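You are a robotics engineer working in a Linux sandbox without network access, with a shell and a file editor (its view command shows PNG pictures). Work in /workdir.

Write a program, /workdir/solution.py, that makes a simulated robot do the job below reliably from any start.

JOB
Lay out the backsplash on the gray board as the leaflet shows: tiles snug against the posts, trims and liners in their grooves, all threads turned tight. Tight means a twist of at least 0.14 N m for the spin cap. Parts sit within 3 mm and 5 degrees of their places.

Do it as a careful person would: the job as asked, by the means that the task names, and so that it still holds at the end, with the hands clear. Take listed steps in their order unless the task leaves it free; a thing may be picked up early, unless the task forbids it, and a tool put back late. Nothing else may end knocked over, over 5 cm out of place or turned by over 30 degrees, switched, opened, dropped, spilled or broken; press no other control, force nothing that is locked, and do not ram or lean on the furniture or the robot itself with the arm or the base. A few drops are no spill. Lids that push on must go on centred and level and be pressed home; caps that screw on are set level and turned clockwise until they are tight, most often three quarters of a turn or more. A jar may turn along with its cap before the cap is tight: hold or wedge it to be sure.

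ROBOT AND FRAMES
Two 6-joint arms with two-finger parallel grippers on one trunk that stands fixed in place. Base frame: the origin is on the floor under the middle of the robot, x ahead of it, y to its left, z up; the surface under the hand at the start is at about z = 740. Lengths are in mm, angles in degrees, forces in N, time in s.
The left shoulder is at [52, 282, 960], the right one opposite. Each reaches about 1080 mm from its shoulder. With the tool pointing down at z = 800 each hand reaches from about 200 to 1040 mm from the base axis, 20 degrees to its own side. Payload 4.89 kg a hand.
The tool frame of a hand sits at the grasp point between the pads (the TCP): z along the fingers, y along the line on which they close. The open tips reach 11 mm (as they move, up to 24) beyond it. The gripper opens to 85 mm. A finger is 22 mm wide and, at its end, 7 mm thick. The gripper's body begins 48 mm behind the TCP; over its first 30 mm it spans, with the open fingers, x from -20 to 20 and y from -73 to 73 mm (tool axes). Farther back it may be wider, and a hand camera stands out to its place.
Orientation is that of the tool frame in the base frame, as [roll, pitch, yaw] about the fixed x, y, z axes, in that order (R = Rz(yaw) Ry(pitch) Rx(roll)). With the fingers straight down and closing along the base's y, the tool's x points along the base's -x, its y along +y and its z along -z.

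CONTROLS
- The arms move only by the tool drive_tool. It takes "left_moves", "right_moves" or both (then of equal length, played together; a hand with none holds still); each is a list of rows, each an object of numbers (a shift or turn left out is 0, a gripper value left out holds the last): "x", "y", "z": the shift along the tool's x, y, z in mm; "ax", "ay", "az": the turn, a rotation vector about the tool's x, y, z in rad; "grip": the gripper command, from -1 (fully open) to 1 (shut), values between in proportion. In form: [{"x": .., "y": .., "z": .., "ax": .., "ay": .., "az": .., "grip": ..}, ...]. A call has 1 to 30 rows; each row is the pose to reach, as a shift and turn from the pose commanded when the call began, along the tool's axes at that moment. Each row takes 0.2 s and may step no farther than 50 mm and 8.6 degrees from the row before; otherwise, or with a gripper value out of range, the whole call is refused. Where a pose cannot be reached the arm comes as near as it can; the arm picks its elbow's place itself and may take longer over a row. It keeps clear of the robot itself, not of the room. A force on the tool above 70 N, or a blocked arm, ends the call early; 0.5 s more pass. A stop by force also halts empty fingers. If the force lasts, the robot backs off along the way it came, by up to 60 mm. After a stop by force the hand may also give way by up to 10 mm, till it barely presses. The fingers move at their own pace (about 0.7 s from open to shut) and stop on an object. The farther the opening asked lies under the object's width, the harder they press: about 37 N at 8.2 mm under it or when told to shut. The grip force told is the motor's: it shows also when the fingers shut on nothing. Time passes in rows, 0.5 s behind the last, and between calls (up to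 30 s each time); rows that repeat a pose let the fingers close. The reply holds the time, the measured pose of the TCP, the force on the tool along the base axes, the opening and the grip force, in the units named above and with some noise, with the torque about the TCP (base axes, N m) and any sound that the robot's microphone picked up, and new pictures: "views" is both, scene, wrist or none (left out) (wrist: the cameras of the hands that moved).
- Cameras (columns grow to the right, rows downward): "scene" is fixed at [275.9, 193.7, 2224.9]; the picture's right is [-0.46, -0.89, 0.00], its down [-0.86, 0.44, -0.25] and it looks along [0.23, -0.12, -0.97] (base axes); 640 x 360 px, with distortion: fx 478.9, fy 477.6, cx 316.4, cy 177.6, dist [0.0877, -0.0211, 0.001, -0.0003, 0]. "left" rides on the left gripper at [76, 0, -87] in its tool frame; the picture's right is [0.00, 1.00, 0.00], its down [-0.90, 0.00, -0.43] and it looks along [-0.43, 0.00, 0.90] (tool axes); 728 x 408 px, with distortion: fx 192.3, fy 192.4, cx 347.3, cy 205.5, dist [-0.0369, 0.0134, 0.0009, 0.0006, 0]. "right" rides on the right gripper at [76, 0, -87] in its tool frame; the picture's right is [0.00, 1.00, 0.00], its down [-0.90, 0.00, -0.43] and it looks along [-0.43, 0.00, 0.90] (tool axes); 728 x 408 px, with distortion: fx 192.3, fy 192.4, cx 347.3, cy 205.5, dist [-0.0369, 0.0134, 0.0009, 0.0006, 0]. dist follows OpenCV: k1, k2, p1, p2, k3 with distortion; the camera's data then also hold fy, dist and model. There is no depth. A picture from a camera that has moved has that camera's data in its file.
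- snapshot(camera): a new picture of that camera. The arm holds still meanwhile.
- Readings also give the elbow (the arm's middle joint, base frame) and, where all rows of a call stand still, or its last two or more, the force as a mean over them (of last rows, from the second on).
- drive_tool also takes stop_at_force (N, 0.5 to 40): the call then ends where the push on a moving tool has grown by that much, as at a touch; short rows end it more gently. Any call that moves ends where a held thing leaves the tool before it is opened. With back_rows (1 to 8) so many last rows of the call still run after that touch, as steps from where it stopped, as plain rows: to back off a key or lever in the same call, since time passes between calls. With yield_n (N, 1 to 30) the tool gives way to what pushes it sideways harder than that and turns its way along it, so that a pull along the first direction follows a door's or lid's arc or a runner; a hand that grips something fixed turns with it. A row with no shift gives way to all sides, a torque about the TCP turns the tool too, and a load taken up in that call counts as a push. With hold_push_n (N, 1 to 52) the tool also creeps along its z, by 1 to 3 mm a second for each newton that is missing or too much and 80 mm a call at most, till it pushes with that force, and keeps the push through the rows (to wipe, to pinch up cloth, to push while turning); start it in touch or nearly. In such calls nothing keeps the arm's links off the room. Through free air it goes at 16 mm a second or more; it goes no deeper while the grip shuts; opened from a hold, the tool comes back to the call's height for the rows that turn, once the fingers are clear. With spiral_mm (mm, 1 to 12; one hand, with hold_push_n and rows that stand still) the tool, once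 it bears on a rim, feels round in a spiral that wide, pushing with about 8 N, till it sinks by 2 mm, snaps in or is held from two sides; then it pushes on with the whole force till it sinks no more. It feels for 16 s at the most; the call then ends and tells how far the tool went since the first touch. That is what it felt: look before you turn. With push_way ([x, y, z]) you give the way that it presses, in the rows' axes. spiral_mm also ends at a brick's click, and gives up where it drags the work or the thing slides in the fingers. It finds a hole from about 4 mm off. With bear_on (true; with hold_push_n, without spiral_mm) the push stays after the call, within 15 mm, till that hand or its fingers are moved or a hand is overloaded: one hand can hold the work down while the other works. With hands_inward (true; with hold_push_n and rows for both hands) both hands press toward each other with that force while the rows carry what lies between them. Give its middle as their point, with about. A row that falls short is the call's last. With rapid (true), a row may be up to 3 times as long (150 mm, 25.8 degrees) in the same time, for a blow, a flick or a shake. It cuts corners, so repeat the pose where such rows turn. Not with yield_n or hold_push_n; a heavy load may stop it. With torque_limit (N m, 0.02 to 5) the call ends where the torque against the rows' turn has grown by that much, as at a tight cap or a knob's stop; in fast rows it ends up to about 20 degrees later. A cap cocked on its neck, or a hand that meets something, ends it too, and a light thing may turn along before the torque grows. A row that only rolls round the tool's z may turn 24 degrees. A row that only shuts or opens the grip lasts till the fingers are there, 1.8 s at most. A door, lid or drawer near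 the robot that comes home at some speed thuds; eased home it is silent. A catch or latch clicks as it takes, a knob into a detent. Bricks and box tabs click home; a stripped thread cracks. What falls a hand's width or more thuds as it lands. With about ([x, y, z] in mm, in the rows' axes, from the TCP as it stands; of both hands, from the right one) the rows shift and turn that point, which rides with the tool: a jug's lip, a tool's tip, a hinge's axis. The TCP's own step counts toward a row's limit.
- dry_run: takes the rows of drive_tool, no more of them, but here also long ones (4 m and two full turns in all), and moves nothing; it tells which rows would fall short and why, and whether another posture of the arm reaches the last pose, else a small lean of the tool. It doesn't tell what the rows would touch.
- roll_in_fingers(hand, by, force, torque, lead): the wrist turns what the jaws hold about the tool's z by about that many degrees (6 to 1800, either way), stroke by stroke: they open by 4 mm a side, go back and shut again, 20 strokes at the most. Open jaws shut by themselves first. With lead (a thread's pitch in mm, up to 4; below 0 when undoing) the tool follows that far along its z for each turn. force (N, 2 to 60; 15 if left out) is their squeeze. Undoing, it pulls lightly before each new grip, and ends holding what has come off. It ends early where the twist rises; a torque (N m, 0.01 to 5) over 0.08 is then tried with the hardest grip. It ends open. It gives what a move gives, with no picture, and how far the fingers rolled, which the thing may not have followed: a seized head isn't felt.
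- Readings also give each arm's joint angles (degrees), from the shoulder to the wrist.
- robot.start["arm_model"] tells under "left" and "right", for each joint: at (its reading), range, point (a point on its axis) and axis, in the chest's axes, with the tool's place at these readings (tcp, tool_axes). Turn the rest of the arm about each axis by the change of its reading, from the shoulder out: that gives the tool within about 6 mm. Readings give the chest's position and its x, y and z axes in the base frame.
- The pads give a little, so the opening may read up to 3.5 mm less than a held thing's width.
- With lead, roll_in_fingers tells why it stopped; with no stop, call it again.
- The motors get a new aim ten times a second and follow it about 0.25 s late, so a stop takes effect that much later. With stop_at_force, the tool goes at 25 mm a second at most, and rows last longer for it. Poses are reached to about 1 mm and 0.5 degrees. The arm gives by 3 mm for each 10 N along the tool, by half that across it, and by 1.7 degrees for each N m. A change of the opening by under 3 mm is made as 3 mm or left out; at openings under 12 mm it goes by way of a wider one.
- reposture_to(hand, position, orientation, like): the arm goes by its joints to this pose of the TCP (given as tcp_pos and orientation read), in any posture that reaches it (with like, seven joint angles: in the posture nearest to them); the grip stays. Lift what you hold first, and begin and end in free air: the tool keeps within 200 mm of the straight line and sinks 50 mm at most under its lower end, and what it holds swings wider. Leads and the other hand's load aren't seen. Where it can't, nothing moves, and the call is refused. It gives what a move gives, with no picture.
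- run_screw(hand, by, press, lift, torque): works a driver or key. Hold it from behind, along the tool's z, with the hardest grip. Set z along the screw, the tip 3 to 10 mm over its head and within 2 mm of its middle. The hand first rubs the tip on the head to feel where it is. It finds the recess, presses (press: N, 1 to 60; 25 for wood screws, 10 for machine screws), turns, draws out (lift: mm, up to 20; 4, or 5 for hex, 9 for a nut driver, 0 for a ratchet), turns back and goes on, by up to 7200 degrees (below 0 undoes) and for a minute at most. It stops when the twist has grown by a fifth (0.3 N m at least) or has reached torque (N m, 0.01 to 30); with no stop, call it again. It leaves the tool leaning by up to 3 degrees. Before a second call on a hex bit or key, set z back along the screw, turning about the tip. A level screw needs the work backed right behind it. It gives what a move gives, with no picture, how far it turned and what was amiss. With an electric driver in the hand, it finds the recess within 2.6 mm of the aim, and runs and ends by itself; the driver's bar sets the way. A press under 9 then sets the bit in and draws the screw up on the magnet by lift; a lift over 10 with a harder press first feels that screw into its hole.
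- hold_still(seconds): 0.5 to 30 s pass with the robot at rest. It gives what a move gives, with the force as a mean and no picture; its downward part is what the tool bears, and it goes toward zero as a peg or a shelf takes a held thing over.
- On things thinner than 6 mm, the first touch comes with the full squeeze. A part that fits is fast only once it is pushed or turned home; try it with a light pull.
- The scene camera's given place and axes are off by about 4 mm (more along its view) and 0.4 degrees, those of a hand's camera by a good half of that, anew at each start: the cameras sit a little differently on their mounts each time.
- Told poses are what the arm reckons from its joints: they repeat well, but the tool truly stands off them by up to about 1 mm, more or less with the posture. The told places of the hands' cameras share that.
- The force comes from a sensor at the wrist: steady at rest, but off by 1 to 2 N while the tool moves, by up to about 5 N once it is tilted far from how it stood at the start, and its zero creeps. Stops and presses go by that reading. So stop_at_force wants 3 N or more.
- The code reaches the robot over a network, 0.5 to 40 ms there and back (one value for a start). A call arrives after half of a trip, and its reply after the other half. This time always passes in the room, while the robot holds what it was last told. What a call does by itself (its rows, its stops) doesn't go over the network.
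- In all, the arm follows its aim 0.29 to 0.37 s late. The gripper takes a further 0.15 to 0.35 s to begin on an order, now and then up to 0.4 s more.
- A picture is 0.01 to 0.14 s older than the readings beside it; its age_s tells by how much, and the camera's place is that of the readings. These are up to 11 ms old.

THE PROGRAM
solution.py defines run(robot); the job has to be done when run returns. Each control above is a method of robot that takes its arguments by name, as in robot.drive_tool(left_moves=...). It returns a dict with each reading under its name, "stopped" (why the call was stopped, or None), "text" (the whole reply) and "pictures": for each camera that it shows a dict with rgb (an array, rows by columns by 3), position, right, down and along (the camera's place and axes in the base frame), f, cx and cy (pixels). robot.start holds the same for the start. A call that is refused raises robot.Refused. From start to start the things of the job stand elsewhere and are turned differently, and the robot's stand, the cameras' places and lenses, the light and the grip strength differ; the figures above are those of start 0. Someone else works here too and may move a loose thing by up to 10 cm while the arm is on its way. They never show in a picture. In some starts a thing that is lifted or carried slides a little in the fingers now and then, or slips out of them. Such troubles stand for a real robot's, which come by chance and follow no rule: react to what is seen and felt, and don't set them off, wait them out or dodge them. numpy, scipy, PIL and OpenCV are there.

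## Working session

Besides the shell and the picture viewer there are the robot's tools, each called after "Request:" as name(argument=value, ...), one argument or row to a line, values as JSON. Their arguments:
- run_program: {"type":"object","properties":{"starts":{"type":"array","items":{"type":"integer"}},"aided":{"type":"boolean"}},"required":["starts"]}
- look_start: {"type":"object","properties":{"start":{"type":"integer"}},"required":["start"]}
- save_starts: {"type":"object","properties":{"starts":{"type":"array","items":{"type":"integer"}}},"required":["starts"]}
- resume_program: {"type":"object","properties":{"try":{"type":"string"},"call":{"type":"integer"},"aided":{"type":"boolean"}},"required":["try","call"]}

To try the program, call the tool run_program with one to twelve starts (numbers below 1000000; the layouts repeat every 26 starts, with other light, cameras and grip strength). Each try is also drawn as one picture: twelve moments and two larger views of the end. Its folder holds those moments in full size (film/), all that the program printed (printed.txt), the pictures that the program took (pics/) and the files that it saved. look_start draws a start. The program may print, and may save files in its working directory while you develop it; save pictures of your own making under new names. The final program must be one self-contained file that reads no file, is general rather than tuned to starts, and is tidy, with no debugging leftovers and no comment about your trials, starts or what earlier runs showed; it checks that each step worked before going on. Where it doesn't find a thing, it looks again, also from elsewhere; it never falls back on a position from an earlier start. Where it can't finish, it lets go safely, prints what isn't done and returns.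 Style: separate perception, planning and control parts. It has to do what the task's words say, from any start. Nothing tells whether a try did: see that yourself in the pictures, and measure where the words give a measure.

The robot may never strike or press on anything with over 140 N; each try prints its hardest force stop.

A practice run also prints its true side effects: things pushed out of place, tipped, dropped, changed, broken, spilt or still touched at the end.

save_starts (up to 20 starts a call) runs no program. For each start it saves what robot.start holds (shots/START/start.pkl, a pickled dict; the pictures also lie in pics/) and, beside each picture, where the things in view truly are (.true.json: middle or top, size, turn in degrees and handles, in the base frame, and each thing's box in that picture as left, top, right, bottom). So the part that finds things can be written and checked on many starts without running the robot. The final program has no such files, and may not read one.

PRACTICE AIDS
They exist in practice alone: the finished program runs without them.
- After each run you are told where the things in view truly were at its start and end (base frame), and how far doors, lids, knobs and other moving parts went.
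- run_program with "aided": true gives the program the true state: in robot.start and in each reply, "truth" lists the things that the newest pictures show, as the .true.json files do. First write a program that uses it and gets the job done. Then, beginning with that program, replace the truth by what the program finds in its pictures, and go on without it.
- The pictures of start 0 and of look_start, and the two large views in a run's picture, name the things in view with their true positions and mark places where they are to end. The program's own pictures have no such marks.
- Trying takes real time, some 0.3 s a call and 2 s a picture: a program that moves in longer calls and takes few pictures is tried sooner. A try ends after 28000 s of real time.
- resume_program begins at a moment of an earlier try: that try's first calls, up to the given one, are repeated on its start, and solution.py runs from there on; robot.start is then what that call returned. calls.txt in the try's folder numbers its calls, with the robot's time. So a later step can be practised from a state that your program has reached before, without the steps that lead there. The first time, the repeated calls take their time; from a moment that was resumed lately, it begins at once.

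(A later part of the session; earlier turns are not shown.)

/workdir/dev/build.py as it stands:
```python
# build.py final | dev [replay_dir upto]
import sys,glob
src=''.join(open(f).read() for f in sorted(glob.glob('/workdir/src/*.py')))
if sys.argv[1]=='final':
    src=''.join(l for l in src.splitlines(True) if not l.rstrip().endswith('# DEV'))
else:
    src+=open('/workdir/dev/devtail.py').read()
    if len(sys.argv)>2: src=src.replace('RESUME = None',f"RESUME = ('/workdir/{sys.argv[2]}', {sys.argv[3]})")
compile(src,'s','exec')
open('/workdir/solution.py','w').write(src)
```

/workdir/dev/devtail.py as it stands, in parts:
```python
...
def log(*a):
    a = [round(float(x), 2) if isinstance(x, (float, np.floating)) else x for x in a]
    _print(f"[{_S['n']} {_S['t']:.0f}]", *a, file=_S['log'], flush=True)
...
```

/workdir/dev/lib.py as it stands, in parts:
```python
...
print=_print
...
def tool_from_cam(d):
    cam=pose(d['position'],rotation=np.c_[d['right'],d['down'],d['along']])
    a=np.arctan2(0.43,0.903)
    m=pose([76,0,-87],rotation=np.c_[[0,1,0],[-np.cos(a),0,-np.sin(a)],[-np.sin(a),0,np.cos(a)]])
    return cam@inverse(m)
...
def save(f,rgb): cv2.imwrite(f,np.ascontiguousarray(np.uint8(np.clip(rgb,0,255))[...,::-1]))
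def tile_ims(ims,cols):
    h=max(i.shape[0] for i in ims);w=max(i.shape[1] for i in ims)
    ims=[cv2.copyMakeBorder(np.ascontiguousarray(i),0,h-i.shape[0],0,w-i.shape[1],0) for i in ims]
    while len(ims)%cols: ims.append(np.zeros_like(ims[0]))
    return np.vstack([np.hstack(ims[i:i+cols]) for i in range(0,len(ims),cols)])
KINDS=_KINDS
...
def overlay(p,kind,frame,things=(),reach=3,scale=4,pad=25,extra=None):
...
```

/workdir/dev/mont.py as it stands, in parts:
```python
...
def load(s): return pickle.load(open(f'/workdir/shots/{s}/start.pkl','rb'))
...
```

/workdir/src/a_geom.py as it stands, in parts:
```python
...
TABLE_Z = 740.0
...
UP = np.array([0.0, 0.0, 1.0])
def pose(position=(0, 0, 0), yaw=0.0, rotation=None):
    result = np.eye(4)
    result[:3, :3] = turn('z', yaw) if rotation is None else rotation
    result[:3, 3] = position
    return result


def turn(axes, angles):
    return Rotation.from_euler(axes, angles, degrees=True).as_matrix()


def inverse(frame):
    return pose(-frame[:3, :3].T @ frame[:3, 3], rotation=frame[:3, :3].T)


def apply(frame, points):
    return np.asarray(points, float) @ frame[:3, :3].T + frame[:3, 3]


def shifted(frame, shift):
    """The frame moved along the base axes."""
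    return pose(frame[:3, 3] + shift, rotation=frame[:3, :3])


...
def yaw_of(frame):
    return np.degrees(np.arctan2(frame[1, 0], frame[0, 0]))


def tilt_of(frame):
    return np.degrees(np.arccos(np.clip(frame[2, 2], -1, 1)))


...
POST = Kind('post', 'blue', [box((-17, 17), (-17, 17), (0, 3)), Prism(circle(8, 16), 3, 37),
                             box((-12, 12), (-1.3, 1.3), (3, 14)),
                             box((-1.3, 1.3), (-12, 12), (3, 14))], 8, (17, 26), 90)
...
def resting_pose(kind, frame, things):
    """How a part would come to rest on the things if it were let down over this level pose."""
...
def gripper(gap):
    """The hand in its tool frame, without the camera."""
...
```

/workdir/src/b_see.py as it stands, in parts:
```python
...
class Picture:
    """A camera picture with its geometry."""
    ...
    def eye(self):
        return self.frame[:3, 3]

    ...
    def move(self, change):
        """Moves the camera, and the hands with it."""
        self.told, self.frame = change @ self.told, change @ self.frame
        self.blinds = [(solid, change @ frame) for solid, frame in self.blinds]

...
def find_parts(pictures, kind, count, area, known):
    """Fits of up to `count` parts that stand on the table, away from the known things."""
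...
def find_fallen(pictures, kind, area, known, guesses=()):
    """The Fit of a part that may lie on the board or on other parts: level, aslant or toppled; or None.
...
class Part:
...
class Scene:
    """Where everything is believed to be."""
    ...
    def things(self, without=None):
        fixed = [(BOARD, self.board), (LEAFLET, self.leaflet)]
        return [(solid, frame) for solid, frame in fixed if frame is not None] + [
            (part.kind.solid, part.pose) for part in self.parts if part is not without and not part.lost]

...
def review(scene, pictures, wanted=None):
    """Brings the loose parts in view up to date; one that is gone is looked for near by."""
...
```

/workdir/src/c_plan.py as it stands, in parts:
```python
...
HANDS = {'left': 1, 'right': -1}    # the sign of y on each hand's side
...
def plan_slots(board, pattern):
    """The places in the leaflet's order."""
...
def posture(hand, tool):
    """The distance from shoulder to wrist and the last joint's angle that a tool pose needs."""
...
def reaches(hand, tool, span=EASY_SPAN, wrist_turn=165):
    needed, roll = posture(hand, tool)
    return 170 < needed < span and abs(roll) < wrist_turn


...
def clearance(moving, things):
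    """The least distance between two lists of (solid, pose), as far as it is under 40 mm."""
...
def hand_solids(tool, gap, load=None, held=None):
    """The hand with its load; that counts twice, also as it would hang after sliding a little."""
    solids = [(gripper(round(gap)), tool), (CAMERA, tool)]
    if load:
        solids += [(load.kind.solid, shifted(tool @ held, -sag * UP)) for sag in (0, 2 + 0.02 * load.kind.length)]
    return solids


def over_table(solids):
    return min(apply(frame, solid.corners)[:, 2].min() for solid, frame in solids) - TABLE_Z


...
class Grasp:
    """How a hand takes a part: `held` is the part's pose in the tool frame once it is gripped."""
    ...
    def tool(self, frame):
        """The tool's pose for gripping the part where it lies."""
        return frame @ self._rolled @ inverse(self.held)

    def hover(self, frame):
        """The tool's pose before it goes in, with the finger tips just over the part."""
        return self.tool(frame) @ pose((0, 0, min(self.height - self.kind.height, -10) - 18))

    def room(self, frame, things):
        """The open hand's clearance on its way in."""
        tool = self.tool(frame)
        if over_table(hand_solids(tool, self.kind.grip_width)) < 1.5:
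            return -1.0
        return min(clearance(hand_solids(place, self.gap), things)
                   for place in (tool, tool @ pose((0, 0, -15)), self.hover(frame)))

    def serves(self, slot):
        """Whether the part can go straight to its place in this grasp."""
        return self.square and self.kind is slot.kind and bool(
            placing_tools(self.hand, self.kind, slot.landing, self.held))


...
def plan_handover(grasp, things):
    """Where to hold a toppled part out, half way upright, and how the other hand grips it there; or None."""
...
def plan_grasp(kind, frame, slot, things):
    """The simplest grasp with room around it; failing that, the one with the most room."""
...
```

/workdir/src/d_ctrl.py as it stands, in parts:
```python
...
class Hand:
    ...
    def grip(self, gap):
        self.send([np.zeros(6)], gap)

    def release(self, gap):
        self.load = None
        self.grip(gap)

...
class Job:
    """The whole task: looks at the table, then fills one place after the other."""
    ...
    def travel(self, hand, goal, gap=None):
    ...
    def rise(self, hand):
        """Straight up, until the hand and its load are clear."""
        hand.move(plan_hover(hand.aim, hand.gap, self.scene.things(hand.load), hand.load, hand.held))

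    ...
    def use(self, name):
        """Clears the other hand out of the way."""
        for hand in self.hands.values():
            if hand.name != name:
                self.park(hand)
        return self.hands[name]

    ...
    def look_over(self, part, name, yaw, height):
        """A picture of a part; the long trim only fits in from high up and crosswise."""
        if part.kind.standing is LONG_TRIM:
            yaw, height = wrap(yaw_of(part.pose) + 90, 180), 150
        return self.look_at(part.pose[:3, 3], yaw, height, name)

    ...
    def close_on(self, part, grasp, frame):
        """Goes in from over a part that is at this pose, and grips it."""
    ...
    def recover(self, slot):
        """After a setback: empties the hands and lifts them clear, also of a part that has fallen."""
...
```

```bash
cd /workdir/dev && cat > t38.py <<'E'
from lib import *
d='/workdir/runs/029_start79/pics/'
pics=[]
for f in sorted(glob.glob(d+'*.json')):
    j=json.load(open(f)); n=int(f.split('/')[-1][:3])
    if n<190 or 'scene' in f: continue
    j['rgb']=cv2.imread(f[:-5]+'.png')[...,::-1]
    t=tool_from_cam(j); p=Picture(j,np.eye(4),np.zeros(6),[(gripper(85),t)]); p.n=n
    if np.linalg.norm(p.eye[:2]-[520,-120])<260: pics.append(p)
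print([(p.n,p.eye.round()) for p in pics])
ims=[]
for grp in ([pics[0]],pics[:3]):
    t0=time.time(); fit=find_fallen(grp,POST,(np.array([520.,-120]),100),[]) 
    print(time.time()-t0, fit and (fit.kind.toppled,fit.pose[:3,3],yaw_of(fit.pose),tilt_of(fit.pose),fit.score,fit.support,fit.fill))
    up=find_parts(grp,POST,1,(np.array([520.,-120]),100),[]); print('upright',[f.score for f in up])
    ims+= [overlay(p,fit.kind,fit.pose,scale=6) for p in grp]
save('../tmp/a.png',tile_ims(ims,4))
E
python3 t38.py; cat stress.py | head -50
```

```text
[(193, array([ 446., -119.,  958.])), (228, array([ 466., -328., 1077.])), (230, array([ 666., -329., 1077.])), (234, array([ 449., -101.,  942.])), (239, array([498., -41., 983.])), (241, array([ 448., -112.,  984.])), (243, array([ 498., -183.,  983.])), (246, array([605., 101., 969.])), (248, array([ 605., -120.,  969.])), (259, array([ 466., -329., 1077.])), (261, array([ 666., -330., 1077.])), (265, array([ 449., -101.,  942.])), (269, array([498., -41., 983.])), (271, array([ 448., -112.,  983.])), (274, array([ 498., -183.,  983.])), (276, array([605., 101., 968.])), (278, array([ 605., -120.,  969.])), (289, array([ 466., -328., 1077.])), (291, array([ 666., -329., 1077.])), (317, array([ 706., -149., 1034.])), (319, array([ 556., -187., 1037.])), (321, array([ 336., -187., 1017.])), (334, array([ 465., -329., 1077.])), (336, array([ 665., -330., 1077.])), (340, array([ 449., -100.,  941.])), (345, array([498., -41., 983.])), (347, array([ 448., -112.,  982.])), (349, array([ 498., -183.,  983.])), (351, array([604., 100., 969.])), (353, array([ 605., -120.,  968.])), (364, array([ 466., -328., 1077.])), (366, array([ 666., -329., 1077.])), (391, array([ 706., -150., 1034.])), (393, array([ 556., -187., 1037.])), (395, array([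 336., -187., 1017.])), (408, array([ 466., -330., 1077.])), (410, array([ 666., -329., 1077.])), (414, array([ 449., -101.,  942.])), (418, array([499., -41., 983.])), (421, array([ 449., -112.,  984.])), (423, array([ 499., -183.,  983.])), (425, array([605., 100., 968.])), (427, array([ 605., -120.,  968.])), (438, array([ 466., -329., 1077.])), (440, array([ 666., -330., 1077.])), (444, array([451., -94., 942.])), (447, array([450., -99., 911.])), (449, array([450., -99., 942.])), (453, array([498., -41., 983.])), (455, array([ 449., -112.,  984.])), (457, array([ 499., -184.,  984.])), (460, array([605., 101., 969.])), (462, array([ 605., -119.,  969.])), (472, array([ 466., -328., 1077.])), (474, array([ 666., -329., 1077.])), (499, array([ 706., -150., 1034.])), (501, array([ 556., -188., 1037.])), (503, array([ 336., -188., 1017.])), (516, array([ 466., -329., 1078.])), (518, array([ 666., -330., 1077.])), (522, array([ 449., -102.,  942.])), (526, array([497., -41., 983.])), (528, array([ 448., -112.,  983.])), (530, array([ 498., -183.,  984.])), (533, array([604., 101., 969.])), (535, array([ 605., -120.,  969.])), (545, array([ 465., -329., 1078.])), (547, array([ 665., -330., 1077.])), (551, array([452., -93., 942.])), (555, array([499., -41., 984.])), (557, array([ 449., -111.,  984.])), (559, array([ 499., -183.,  983.])), (562, array([605., 100., 969.])), (564, array([ 604., -120.,  969.])), (574, array([ 465., -329., 1077.])), (576, array([ 666., -330., 1077.])), (580, array([ 449., -101.,  943.])), (584, array([498., -41., 983.])), (586, array([ 448., -112.,  983.])), (588, array([ 498., -184.,  983.])), (591, array([604., 100., 969.])), (593, array([ 604., -120.,  969.])), (603, array([ 465., -329., 1077.])), (605, array([ 665., -329., 1077.])), (609,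 array([451., -95., 942.])), (613, array([500., -41., 983.])), (615, array([ 449., -112.,  983.])), (617, array([ 499., -184.,  983.])), (620, array([604., 100., 969.])), (622, array([ 604., -120.,  968.])), (632, array([ 465., -329., 1077.])), (634, array([ 666., -329., 1077.]))]
5.4629833698272705 (True, array([ 520.96, -110.03,  739.42]), np.float64(78.64550398514972), np.float64(0.886849286930192), np.float64(0.9753228970974599), np.float64(0.9807061016957296), np.float32(0.9945109))
upright []
12.649544477462769 (True, array([ 521.53, -110.04,  737.59]), np.float64(78.76180159147489), np.float64(0.5883457073761962), np.float64(0.95822249097704), np.float64(0.9655555425732077), np.float32(0.99240535))
upright [np.float64(0.35220553774924956)]
# offline planner stress test: stress.py seed0 seed1
from lib import *
import lib, traceback
G=lib.__dict__
rng=None; EV=[]
def firststate(d):
    with open(d+'/states.pkl','rb') as f: return pickle.load(f)[1]
LAY=[firststate(d) for d in sorted(glob.glob('runs/01[78]_*'))]
class Fake:
    Refused=RuntimeError
    def __init__(s,st): s.start=dict(st['hands']['left']['readings'])
def send(hand,steps,gap=None,**o):
    job=hand.job; base=hand.aim
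    if gap is not None: hand._gap=gap if gap else hand.want
    for st in steps:
        t=nudged(base,st); sp,roll=posture(hand.name,t)
        if sp>FULL_SPAN+4 or sp<165 or abs(roll)>172: EV.append(f'reach {sp:.0f} {roll:.0f} {sys._getframe(3).f_code.co_name}/{sys._getframe(4).f_code.co_name}')
    hand.aim=hand._tool=t
    if hand.load: hand.load.pose=t@hand.held
    job.calls+=1
    return False
Hand.send=send
Hand.tool=property(lambda h:h.__dict__.get('_tool',np.eye(4))); Hand.gap=property(lambda h:h._gap)
Hand.reading=lambda h,n:np.zeros(3)
def displace(job,part):
    for _ in range(30):
        a=rng.uniform(0,6.283); f=pose(part.pose[:3,3]+rng.uniform(40,100)*np.array([np.cos(a),np.sin(a),0]),yaw_of(part.pose)+rng.uniform(-25,25))
        if clearance([(part.kind.solid,f)],job.scene.things(part))>6 and f[0,3]>370 and min(np.hypot(f[0,3]-52,f[1,3]-s*282) for s in (1,-1))<1030:
            part.pose=f; return
Job.look=lambda j,h:None
G['review']=lambda *a:None
G['confirm']=lambda *a:True
G['fit_held']=lambda p,k,t,h,*a:h
class F: pass
def fp(p,part,place,th):
    f=F(); f.pose=part.pose; f.score=1; return f
G['fit_placed']=fp; G['in_view']=lambda *a:True
def lower(job,hand,goal,level=0,force=4):
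    h=6 if level>15 else 0
    hand.move(shifted(goal,(hand.tool[2,3]-goal[2,3])*UP)); hand.move(shifted(goal,h*UP)); return h
Job.lower=lower
def tighten(job,hand,slot):
    part,hand.load=hand.load,None; part.pose=slot.pose; hand.grip(48); job.inspect(hand,slot); job.accept(slot)
Job.tighten=tighten
_take=Job.take
def take(job,part,grasp,slot):
    for h in job.hands.values(): h.want=part.kind.grip_width
    return _take(job,part,grasp,slot)
Job.take=take
def search(job,kind):
```

```bash
cd /workdir/dev && sed -n 50,120p stress.py; cat > t39.py <<'E'
from lib import *
import os
os.chdir('/workdir')
def firststate(d):
    with open(d+'/states.pkl','rb') as f: return pickle.load(f)[1]
LAY=[firststate(d) for d in sorted(glob.glob('runs/028_*'))]
rng=np.random.default_rng(0); K=POST.stances[1]
bad=0
for i in range(40):
    st=LAY[i%len(LAY)]
    sc=Scene(); sc.board,sc.leaflet=st['board'],st['leaflet']
    sc.parts=[Part(KINDS[k],f) for k,f,_,_ in st['parts']]
    slots=plan_slots(sc.board,st['pattern'])
    part=[p for p in sc.parts if p.kind is POST][i%3]
    while True:
        s=rng.uniform(); c=part.pose[:3,3]*s+slots[i%3].pose[:3,3]*(1-s)+np.r_[rng.normal(0,25,2),0]
        f=resting_pose(K,pose(c,rng.uniform(0,360)),sc.things(part))
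        if tilt_of(f)<3 and clearance([(K.solid,f)],sc.things(part)[1:])>2: break
    part.kind,part.pose=K,f
    t0=time.time(); g=plan_grasp(K,f,slots[i%3],sc.things(part)); h=g and plan_handover(g,sc.things(part))
    print(f[:3,3].round(),round(yaw_of(f)),g and (g.hand,g.gap,round(g.height,1),g.square),h and (h[0][:3,3],h[1].serves(slots[i%3]),round(posture(h[1].hand,h[1].tool(h[0]@K.righting))[1]),round(posture(g.hand,h[0]@inverse(g.held))[1])),round(time.time()-t0,1))
E
python3 t39.py
```

```text
def search(job,kind):
    for p in job.scene.parts: p.lost=False
    EV.append('search')
Job.search=search
G['log']=lambda *a:None
G['print']=lambda *a:EV.append(' '.join(map(str,a)))
import builtins
def make(seed):
    global rng
    rng=np.random.default_rng(seed); st=LAY[seed%len(LAY)]
    import copy; st=copy.deepcopy(st)
    job=Job(Fake(st)); lib._restore(job,st); job.calls=0
    for h in job.hands.values(): h.job=job; h._tool=h.aim; h._gap=85
    if seed>=len(LAY):
        for i in rng.choice(len(job.scene.parts),8,replace=False): displace(job,job.scene.parts[i])
    return job
Job.advance=lib._advance
if __name__=='__main__':
  for seed in (range(int(sys.argv[1]),int(sys.argv[2])) if len(sys.argv)==3 else map(int,sys.argv[1].split(','))):
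    job=make(seed); EV.clear(); t=time.time()
    try:
        try: job.work()
        except Setback as e: EV.append('GIVE UP '+str(e))
        job.finish()
    except Exception: EV.append(traceback.format_exc())
    builtins.print(seed,f'{time.time()-t:.0f}s',job.calls,dict(collections.Counter(EV)),flush=True)
[564. 485. 740.] -97 ('left', np.float64(56.0), np.float64(8.0), True) (array([450.,   0., 830.]), True, 108, -103) 0.1
[650. 214. 752.] 1 ('left', np.float64(56.0), np.float64(8.0), True) (array([450.,   0., 830.]), True, 108, 77) 0.1
[718. -64. 752.] -127 ('right', np.float64(56.0), np.float64(8.0), True) (array([450.,   0., 830.]), True, -108, 103) 0.1
[744. 144. 752.] 112 ('left', np.float64(56.0), np.float64(8.0), True) (array([450.,   0., 830.]), True, 108, -103) 0.1
[771. 350. 740.] 122 ('left', np.float64(48.0), np.float64(8.0), True) (array([450.,   0., 830.]), True, 108, -103) 0.1
[789. 174. 752.] -136 ('left', np.float64(56.0), np.float64(8.0), True) (array([450.,   0., 830.]), True, 108, -103) 0.1
[715. 186. 752.] 86 ('left', np.float64(56.0), np.float64(8.0), True) (array([450.,   0., 830.]), True, 108, -103) 0.1
[794. 211. 752.] 19 ('left', np.float64(56.0), np.float64(8.0), True) (array([450.,   0., 830.]), True, 108, 77) 0.1
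[681.  97. 752.] -151 ('left', np.float64(56.0), np.float64(8.0), True) (array([450.,   0., 830.]), True, 108, -103) 0.1
[645. 301. 752.] -21 ('left', np.float64(56.0), np.float64(8.0), True) (array([450.,   0., 830.]), True, 108, 77) 0.1
[661.  92. 752.] -26 ('left', np.float64(56.0), np.float64(8.0), True) (array([450.,   0., 830.]), True, 108, 77) 0.1
[713. 119. 752.] -2 ('left', np.float64(56.0), np.float64(8.0), True) (array([450.,   0., 830.]), True, 108, 77) 0.1
[566. 505. 740.] 179 ('left', np.float64(56.0), np.float64(8.0), True) (array([450.,   0., 830.]), True, 108, -103) 0.1
[667. 216. 752.] -96 ('left', np.float64(56.0), np.float64(8.0), True) (array([450.,   0., 830.]), True, 108, -103) 0.1
[822. 431. 740.] -49 ('left', np.float64(48.0), np.float64(8.0), True) (array([450.,   0., 830.]), True, 108, 77) 0.1
[722. 431. 740.] -10 ('left', np.float64(56.0), np.float64(8.0), True) (array([450.,   0., 830.]), True, 108, 77) 0.1
[720. 437. 740.] 84 ('left', np.float64(56.0), np.float64(8.0), True) (array([450.,   0., 830.]), True, 108, 77) 0.1
[774. 146. 752.] -96 ('left', np.float64(56.0), np.float64(8.0), True) (array([450.,   0., 830.]), True, 108, 77) 0.1
[701. 465. 740.] 24 ('left', np.float64(56.0), np.float64(14.0), True) (array([450.,   0., 830.]), True, 108, 78) 0.2
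[835. 437. 740.] 155 ('left', np.float64(56.0), np.float64(14.0), True) (array([450.,   0., 830.]), True, 108, -102) 0.1
[774. 357. 740.] 87 ('left', np.float64(56.0), np.float64(8.0), True) (array([450.,   0., 830.]), True, 108, 77) 0.1
[577. 360. 740.] -149 ('left', np.float64(56.0), np.float64(8.0), True) (array([450.,   0., 830.]), True, 108, -103) 0.1
[709. 143. 752.] 104 ('left', np.float64(56.0), np.float64(8.0), True) (array([450.,   0., 830.]), True, 108, -103) 0.1
[762.  58. 752.] -15 ('left', np.float64(56.0), np.float64(8.0), True) (array([450.,   0., 830.]), True, 108, 77) 0.1
[624. 224. 752.] -55 ('left', np.float64(56.0), np.float64(8.0), True) (array([450.,   0., 830.]), True, 108, 77) 0.1
[729. 100. 752.] 16 ('left', np.float64(56.0), np.float64(8.0), True) (array([450.,   0., 830.]), True, 108, 77) 0.1
[747. 127. 752.] 99 ('left', np.float64(56.0), np.float64(8.0), True) (array([450.,   0., 830.]), True, 108, -103) 0.1
[727.  84. 752.] 176 ('left', np.float64(56.0), np.float64(8.0), True) (array([450.,   0., 830.]), True, 108, -103) 0.1
[728. 499. 740.] 97 ('left', np.float64(56.0), np.float64(8.0), True) (array([450.,   0., 830.]), True, 108, 77) 0.1
[923. 475. 740.] -43 ('left', np.float64(56.0), np.float64(8.0), True) (array([450.,   0., 830.]), True, 108, 77) 0.1
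[706. 485. 740.] -27 ('left', np.float64(56.0), np.float64(8.0), True) (array([450.,   0., 830.]), True, 108, 77) 0.1
[837. 435. 740.] 70 ('left', np.float64(56.0), np.float64(8.0), True) (array([450.,   0., 830.]), True, 108, 77) 0.1
[708.  70. 752.] -7 ('left', np.float64(56.0), np.float64(8.0), True) (array([450.,   0., 830.]), True, 108, 77) 0.1
[624. 316. 752.] -8 ('left', np.float64(56.0), np.float64(8.0), True) (array([450.,   0., 830.]), True, 108, 77) 0.1
[723. 172. 752.] -118 ('left', np.float64(56.0), np.float64(8.0), True) (array([450.,   0., 830.]), True, 108, -103) 0.1
[714. -99. 752.] -14 ('right', np.float64(56.0), np.float64(8.0), True) (array([450.,   0., 830.]), True, -108, -77) 0.1
[610. 175. 752.] 23 ('left', np.float64(56.0), np.float64(8.0), True) (array([450.,   0., 830.]), True, 108, 77) 0.1
[703. 200. 752.] -30 ('left', np.float64(56.0), np.float64(8.0), True) (array([450.,   0., 830.]), True, 108, 77) 0.1
[680. -15. 752.] -47 ('right', np.float64(56.0), np.float64(8.0), True) (array([450.,   0., 830.]), True, -108, -77) 0.1
[744. 366. 740.] -2 ('left', np.float64(56.0), np.float64(8.0), True) (array([450.,   0., 830.]), True, 108, 77) 0.1
```

```bash
cd /workdir && cat > dev/hook.py <<'E'
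# practice set-up: lay the posts on their sides before the job goes on; end after the posts
_work = Job.work
def _toppling(job):
    rng = np.random.default_rng(int(abs(job.scene.board[0, 3]) * 1000))
    for k, part in enumerate([p for p in job.scene.parts if p.kind is POST]):
        name = 'left' if part.pose[1, 3] > 0 else 'right'
        hand = job.use(name)
        review(job.scene, [job.look_over(part, name, 0, 115)], part)
        things = job.scene.things(part)
        gs = [Grasp(name, POST, 14, y, 0, p) for y in (0, 90, 180, 270) for p in (40, -40)]
        gs = [g for g in gs if reaches(name, g.tool(part.pose), wrist_turn=140) and g.room(part.pose, things) > 2]
        if not gs: log('no set-up grasp'); continue
        grasp = min(gs, key=lambda g: posture(name, g.tool(part.pose))[0])
        for _ in range(400):
            c = apply(job.scene.board, (rng.uniform(-50, 50), rng.uniform(-150, 150), 0)) if k == 1 else np.r_[rng.uniform(480, 900), HANDS[name] * rng.uniform(0, 480), TABLE_Z]
            f = pose(c + 20 * UP, rng.uniform(0, 360)) @ pose(yaw=90 * rng.integers(4))
            f = f @ pose(rotation=turn('y', 90)) @ pose(yaw=90 * rng.integers(4))
            tool = f @ inverse(grasp.held)
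            if (180 - tilt_of(tool) < 52 and reaches(name, tool, wrist_turn=140) and over_table(hand_solids(tool, 30)) > 3 and clearance(hand_solids(tool, 30), things) > 3
                and clearance([(POST.solid, f)], things[1:] if k == 1 else things) > 25): break
        else: log('no set-up spot'); continue
        try:
            hand.grip(grasp.gap); job.travel(hand, grasp.hover(part.pose)); job.close_on(part, grasp, part.pose); job.rise(hand)
            job.travel(hand, shifted(tool, 50 * UP)); hand.move(tool); hand.release(26); hand.move(hand.aim @ pose((0, 0, -50))); hand.move(shifted(hand.aim, 60 * UP))
        except Setback as e:
            print('set-up:', e); job.recover(job.slots[0]); continue
        log('TOPPLE', part.pose[:3, 3])
        part.pose = pose(c, 0)
    job.slots_all = job.slots
    _work(job)
Job.work = _toppling
_adv = Job.advance
def _a(job, slot):
    if slot.kind is not POST: raise RuntimeError('end of practice')
    return _adv(job, slot)
Job.advance = _a
E
python3 dev/build.py dev
```

```text
(no output)
```

Request:
run_program(
  starts=[79,2,9],
  aided=true,
)

```text
start 79: the program ran to its end; ended at 608 s after 299 calls; force stops 0; side effects: none; picture: runs/031_start79/film.png
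truly, at the start (base frame, mm): leveling post middle [648.0, 418.0, 758.0], turned -78.0 degrees; leveling post middle [873.0, 442.0, 758.0], turned 108.0 degrees; leveling post middle [756.0, 437.0, 758.0], turned 92.0 degrees; teal glazed tile middle [672.0, 328.0, 746.0], turned -97.0 degrees; white glazed tile middle [747.0, -341.0, 746.0], turned -93.0 degrees; white glazed tile middle [541.0, 294.0, 746.0], turned 65.0 degrees; yellow glazed tile middle [676.0, -319.0, 746.0], turned -88.0 degrees; white glazed tile middle [845.0, 284.0, 746.0], turned -105.0 degrees; yellow glazed tile middle [471.0, -323.0, 746.0], turned -6.0 degrees; teal glazed tile middle [758.0, 328.0, 746.0], turned -90.0 degrees; teal glazed tile middle [833.0, -347.0, 746.0], turned -110.0 degrees; brass edge trim middle [804.0, -66.0, 752.0], turned -91.0 degrees; pencil liner middle [880.0, 109.0, 752.0], turned -106.0 degrees; short end trim middle [947.0, 279.0, 752.0], turned 139.0 degrees; pencil liner middle [895.0, -121.0, 752.0], turned 78.0 degrees; short end trim middle [786.0, -490.0, 752.0], turned -72.0 degrees
truly, at the end (base frame, mm): leveling post middle [680.0, -113.0, 767.0], turned -90.0 degrees; leveling post middle [680.0, -10.0, 767.0], turned 90.0 degrees; leveling post middle [680.0, 93.0, 767.0], turned 90.0 degrees; teal glazed tile middle [672.0, 328.0, 746.0], turned -97.0 degrees; white glazed tile middle [747.0, -341.0, 746.0], turned -93.0 degrees; white glazed tile middle [541.0, 294.0, 746.0], turned 65.0 degrees; yellow glazed tile middle [676.0, -319.0, 746.0], turned -88.0 degrees; white glazed tile middle [845.0, 284.0, 746.0], turned -105.0 degrees; yellow glazed tile middle [471.0, -323.0, 746.0], turned -6.0 degrees; teal glazed tile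 middle [758.0, 328.0, 746.0], turned -90.0 degrees; teal glazed tile middle [833.0, -347.0, 746.0], turned -110.0 degrees; brass edge trim middle [804.0, -66.0, 752.0], turned -91.0 degrees; pencil liner middle [880.0, 109.0, 752.0], turned -106.0 degrees; short end trim middle [947.0, 279.0, 752.0], turned 139.0 degrees; pencil liner middle [895.0, -121.0, 752.0], turned 78.0 degrees; short end trim middle [786.0, -490.0, 752.0], turned -72.0 degrees
[90] left post: the post is not where it was
[179] middle post: the post is not where it was
[296] Giving up: end of practice
[299] Not done: front tile 1 (teal), front tile 2 (white), front tile 3 (white), front tile 4 (yellow), back tile 1 (white), back tile 2 (yellow), back tile 3 (teal), back tile 4 (teal), left spin cap, middle spin cap, right spin cap, left short trim, right short trim, long trim, left liner, right liner

start 2: the program ran to its end; ended at 512 s after 277 calls; force stops 0; side effects: none; picture: runs/031_start2/film.png
truly, at the start (base frame, mm): leveling post middle [651.0, 522.0, 758.0], turned 120.0 degrees; leveling post middle [798.0, 572.0, 758.0], turned 93.0 degrees; leveling post middle [898.0, 459.0, 758.0], turned -28.0 degrees; teal glazed tile middle [714.0, 401.0, 746.0], turned -85.0 degrees; white glazed tile middle [803.0, -281.0, 746.0], turned -101.0 degrees; white glazed tile middle [470.0, 306.0, 746.0], turned 73.0 degrees; yellow glazed tile middle [723.0, -246.0, 746.0], turned -94.0 degrees; white glazed tile middle [894.0, 359.0, 746.0], turned -109.0 degrees; yellow glazed tile middle [586.0, -228.0, 746.0], turned -82.0 degrees; teal glazed tile middle [791.0, 373.0, 746.0], turned -93.0 degrees; teal glazed tile middle [942.0, -266.0, 746.0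], turned -84.0 degrees; brass edge trim middle [849.0, 26.0, 752.0], turned -88.0 degrees; pencil liner middle [900.0, 176.0, 752.0], turned -85.0 degrees; short end trim middle [967.0, 345.0, 752.0], turned -90.0 degrees; pencil liner middle [919.0, -80.0, 752.0], turned -87.0 degrees; short end trim middle [1024.0, -398.0, 752.0], turned -92.0 degrees
truly, at the end (base frame, mm): leveling post middle [730.0, -63.0, 767.0], turned 90.0 degrees; leveling post middle [730.0, 143.0, 767.0], turned 91.0 degrees; leveling post middle [730.0, 40.0, 767.0], turned 0.0 degrees; teal glazed tile middle [714.0, 401.0, 746.0], turned -85.0 degrees; white glazed tile middle [803.0, -281.0, 746.0], turned -101.0 degrees; white glazed tile middle [470.0, 306.0, 746.0], turned 73.0 degrees; yellow glazed tile middle [723.0, -246.0, 746.0], turned -94.0 degrees; white glazed tile middle [894.0, 359.0, 746.0], turned -109.0 degrees; yellow glazed tile middle [586.0, -228.0, 746.0], turned -82.0 degrees; teal glazed tile middle [791.0, 373.0, 746.0], turned -93.0 degrees; teal glazed tile middle [942.0, -266.0, 746.0], turned -84.0 degrees; brass edge trim middle [849.0, 26.0, 752.0], turned -88.0 degrees; pencil liner middle [900.0, 176.0, 752.0], turned -85.0 degrees; short end trim middle [967.0, 345.0, 752.0], turned -90.0 degrees; pencil liner middle [919.0, -80.0, 752.0], turned -87.0 degrees; short end trim middle [1024.0, -398.0, 752.0], turned -92.0 degrees
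[52] set-up: the fingers missed the post
[92] left post: the post is not where it was
[165] middle post: the post is not where it was
[274] Giving up: end of practice
[277] Not done: front tile 1 (teal), front tile 2 (white), front tile 3 (white), front tile 4 (yellow), back tile 1 (white), back tile 2 (yellow), back tile 3 (teal), back tile 4 (teal), left spin cap, middle spin cap, right spin cap, left short trim, right short trim, long trim, left liner, right liner

start 9: the program ran to its end; ended at 605 s after 302 calls; force stops 0; side effects: none; picture: runs/031_start9/film.png
truly, at the start (base frame, mm): leveling post middle [662.0, 460.0, 758.0], turned -106.0 degrees; leveling post middle [801.0, 462.0, 758.0], turned 17.0 degrees; leveling post middle [903.0, 450.0, 758.0], turned -24.0 degrees; teal glazed tile middle [731.0, 377.0, 746.0], turned -85.0 degrees; white glazed tile middle [809.0, -259.0, 746.0], turned -101.0 degrees; white glazed tile middle [530.0, 302.0, 746.0], turned 123.0 degrees; yellow glazed tile middle [715.0, -322.0, 746.0], turned -106.0 degrees; white glazed tile middle [915.0, 348.0, 746.0], turned 89.0 degrees; yellow glazed tile middle [577.0, -298.0, 746.0], turned 152.0 degrees; teal glazed tile middle [828.0, 369.0, 746.0], turned -75.0 degrees; teal glazed tile middle [917.0, -282.0, 746.0], turned 90.0 degrees; brass edge trim middle [864.0, 26.0, 752.0], turned -94.0 degrees; pencil liner middle [935.0, 160.0, 752.0], turned -90.0 degrees; short end trim middle [1016.0, 416.0, 752.0], turned -136.0 degrees; pencil liner middle [911.0, -103.0, 752.0], turned -87.0 degrees; short end trim middle [1068.0, -354.0, 752.0], turned -17.0 degrees
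truly, at the end (base frame, mm): leveling post middle [730.0, -63.0, 767.0], turned -90.0 degrees; leveling post middle [730.0, 143.0, 767.0], turned 1.0 degrees; leveling post middle [730.0, 40.0, 767.0], turned 0.0 degrees; teal glazed tile middle [731.0, 377.0, 746.0], turned -85.0 degrees; white glazed tile middle [809.0, -259.0, 746.0], turned -101.0 degrees; white glazed tile middle [530.0, 302.0, 746.0], turned 123.0 degrees; yellow glazed tile middle [715.0, -322.0, 746.0], turned -106.0 degrees; white glazed tile middle [915.0, 348.0, 746.0], turned 89.0 degrees; yellow glazed tile middle [577.0, -298.0, 746.0], turned 152.0 degrees; teal glazed tile middle [828.0, 369.0, 746.0], turned -75.0 degrees; teal glazed tile middle [917.0, -282.0, 746.0], turned 90.0 degrees; brass edge trim middle [864.0, 26.0, 752.0], turned -94.0 degrees; pencil liner middle [935.0, 160.0, 752.0], turned -90.0 degrees; short end trim middle [1016.0, 416.0, 752.0], turned -136.0 degrees; pencil liner middle [911.0, -103.0, 752.0], turned -87.0 degrees; short end trim middle [1068.0, -354.0, 752.0], turned -17.0 degrees
[89] left post: the post is not where it was
[168] middle post: the fingers met something beside the post
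[236] right post: the fingers met something beside the post
[299] Giving up: end of practice
[302] Not done: front tile 1 (teal), front tile 2 (white), front tile 3 (white), front tile 4 (yellow), back tile 1 (white), back tile 2 (yellow), back tile 3 (teal), back tile 4 (teal), left spin cap, middle spin cap, right spin cap, left short trim, right short trim, long trim, left liner, right liner
```

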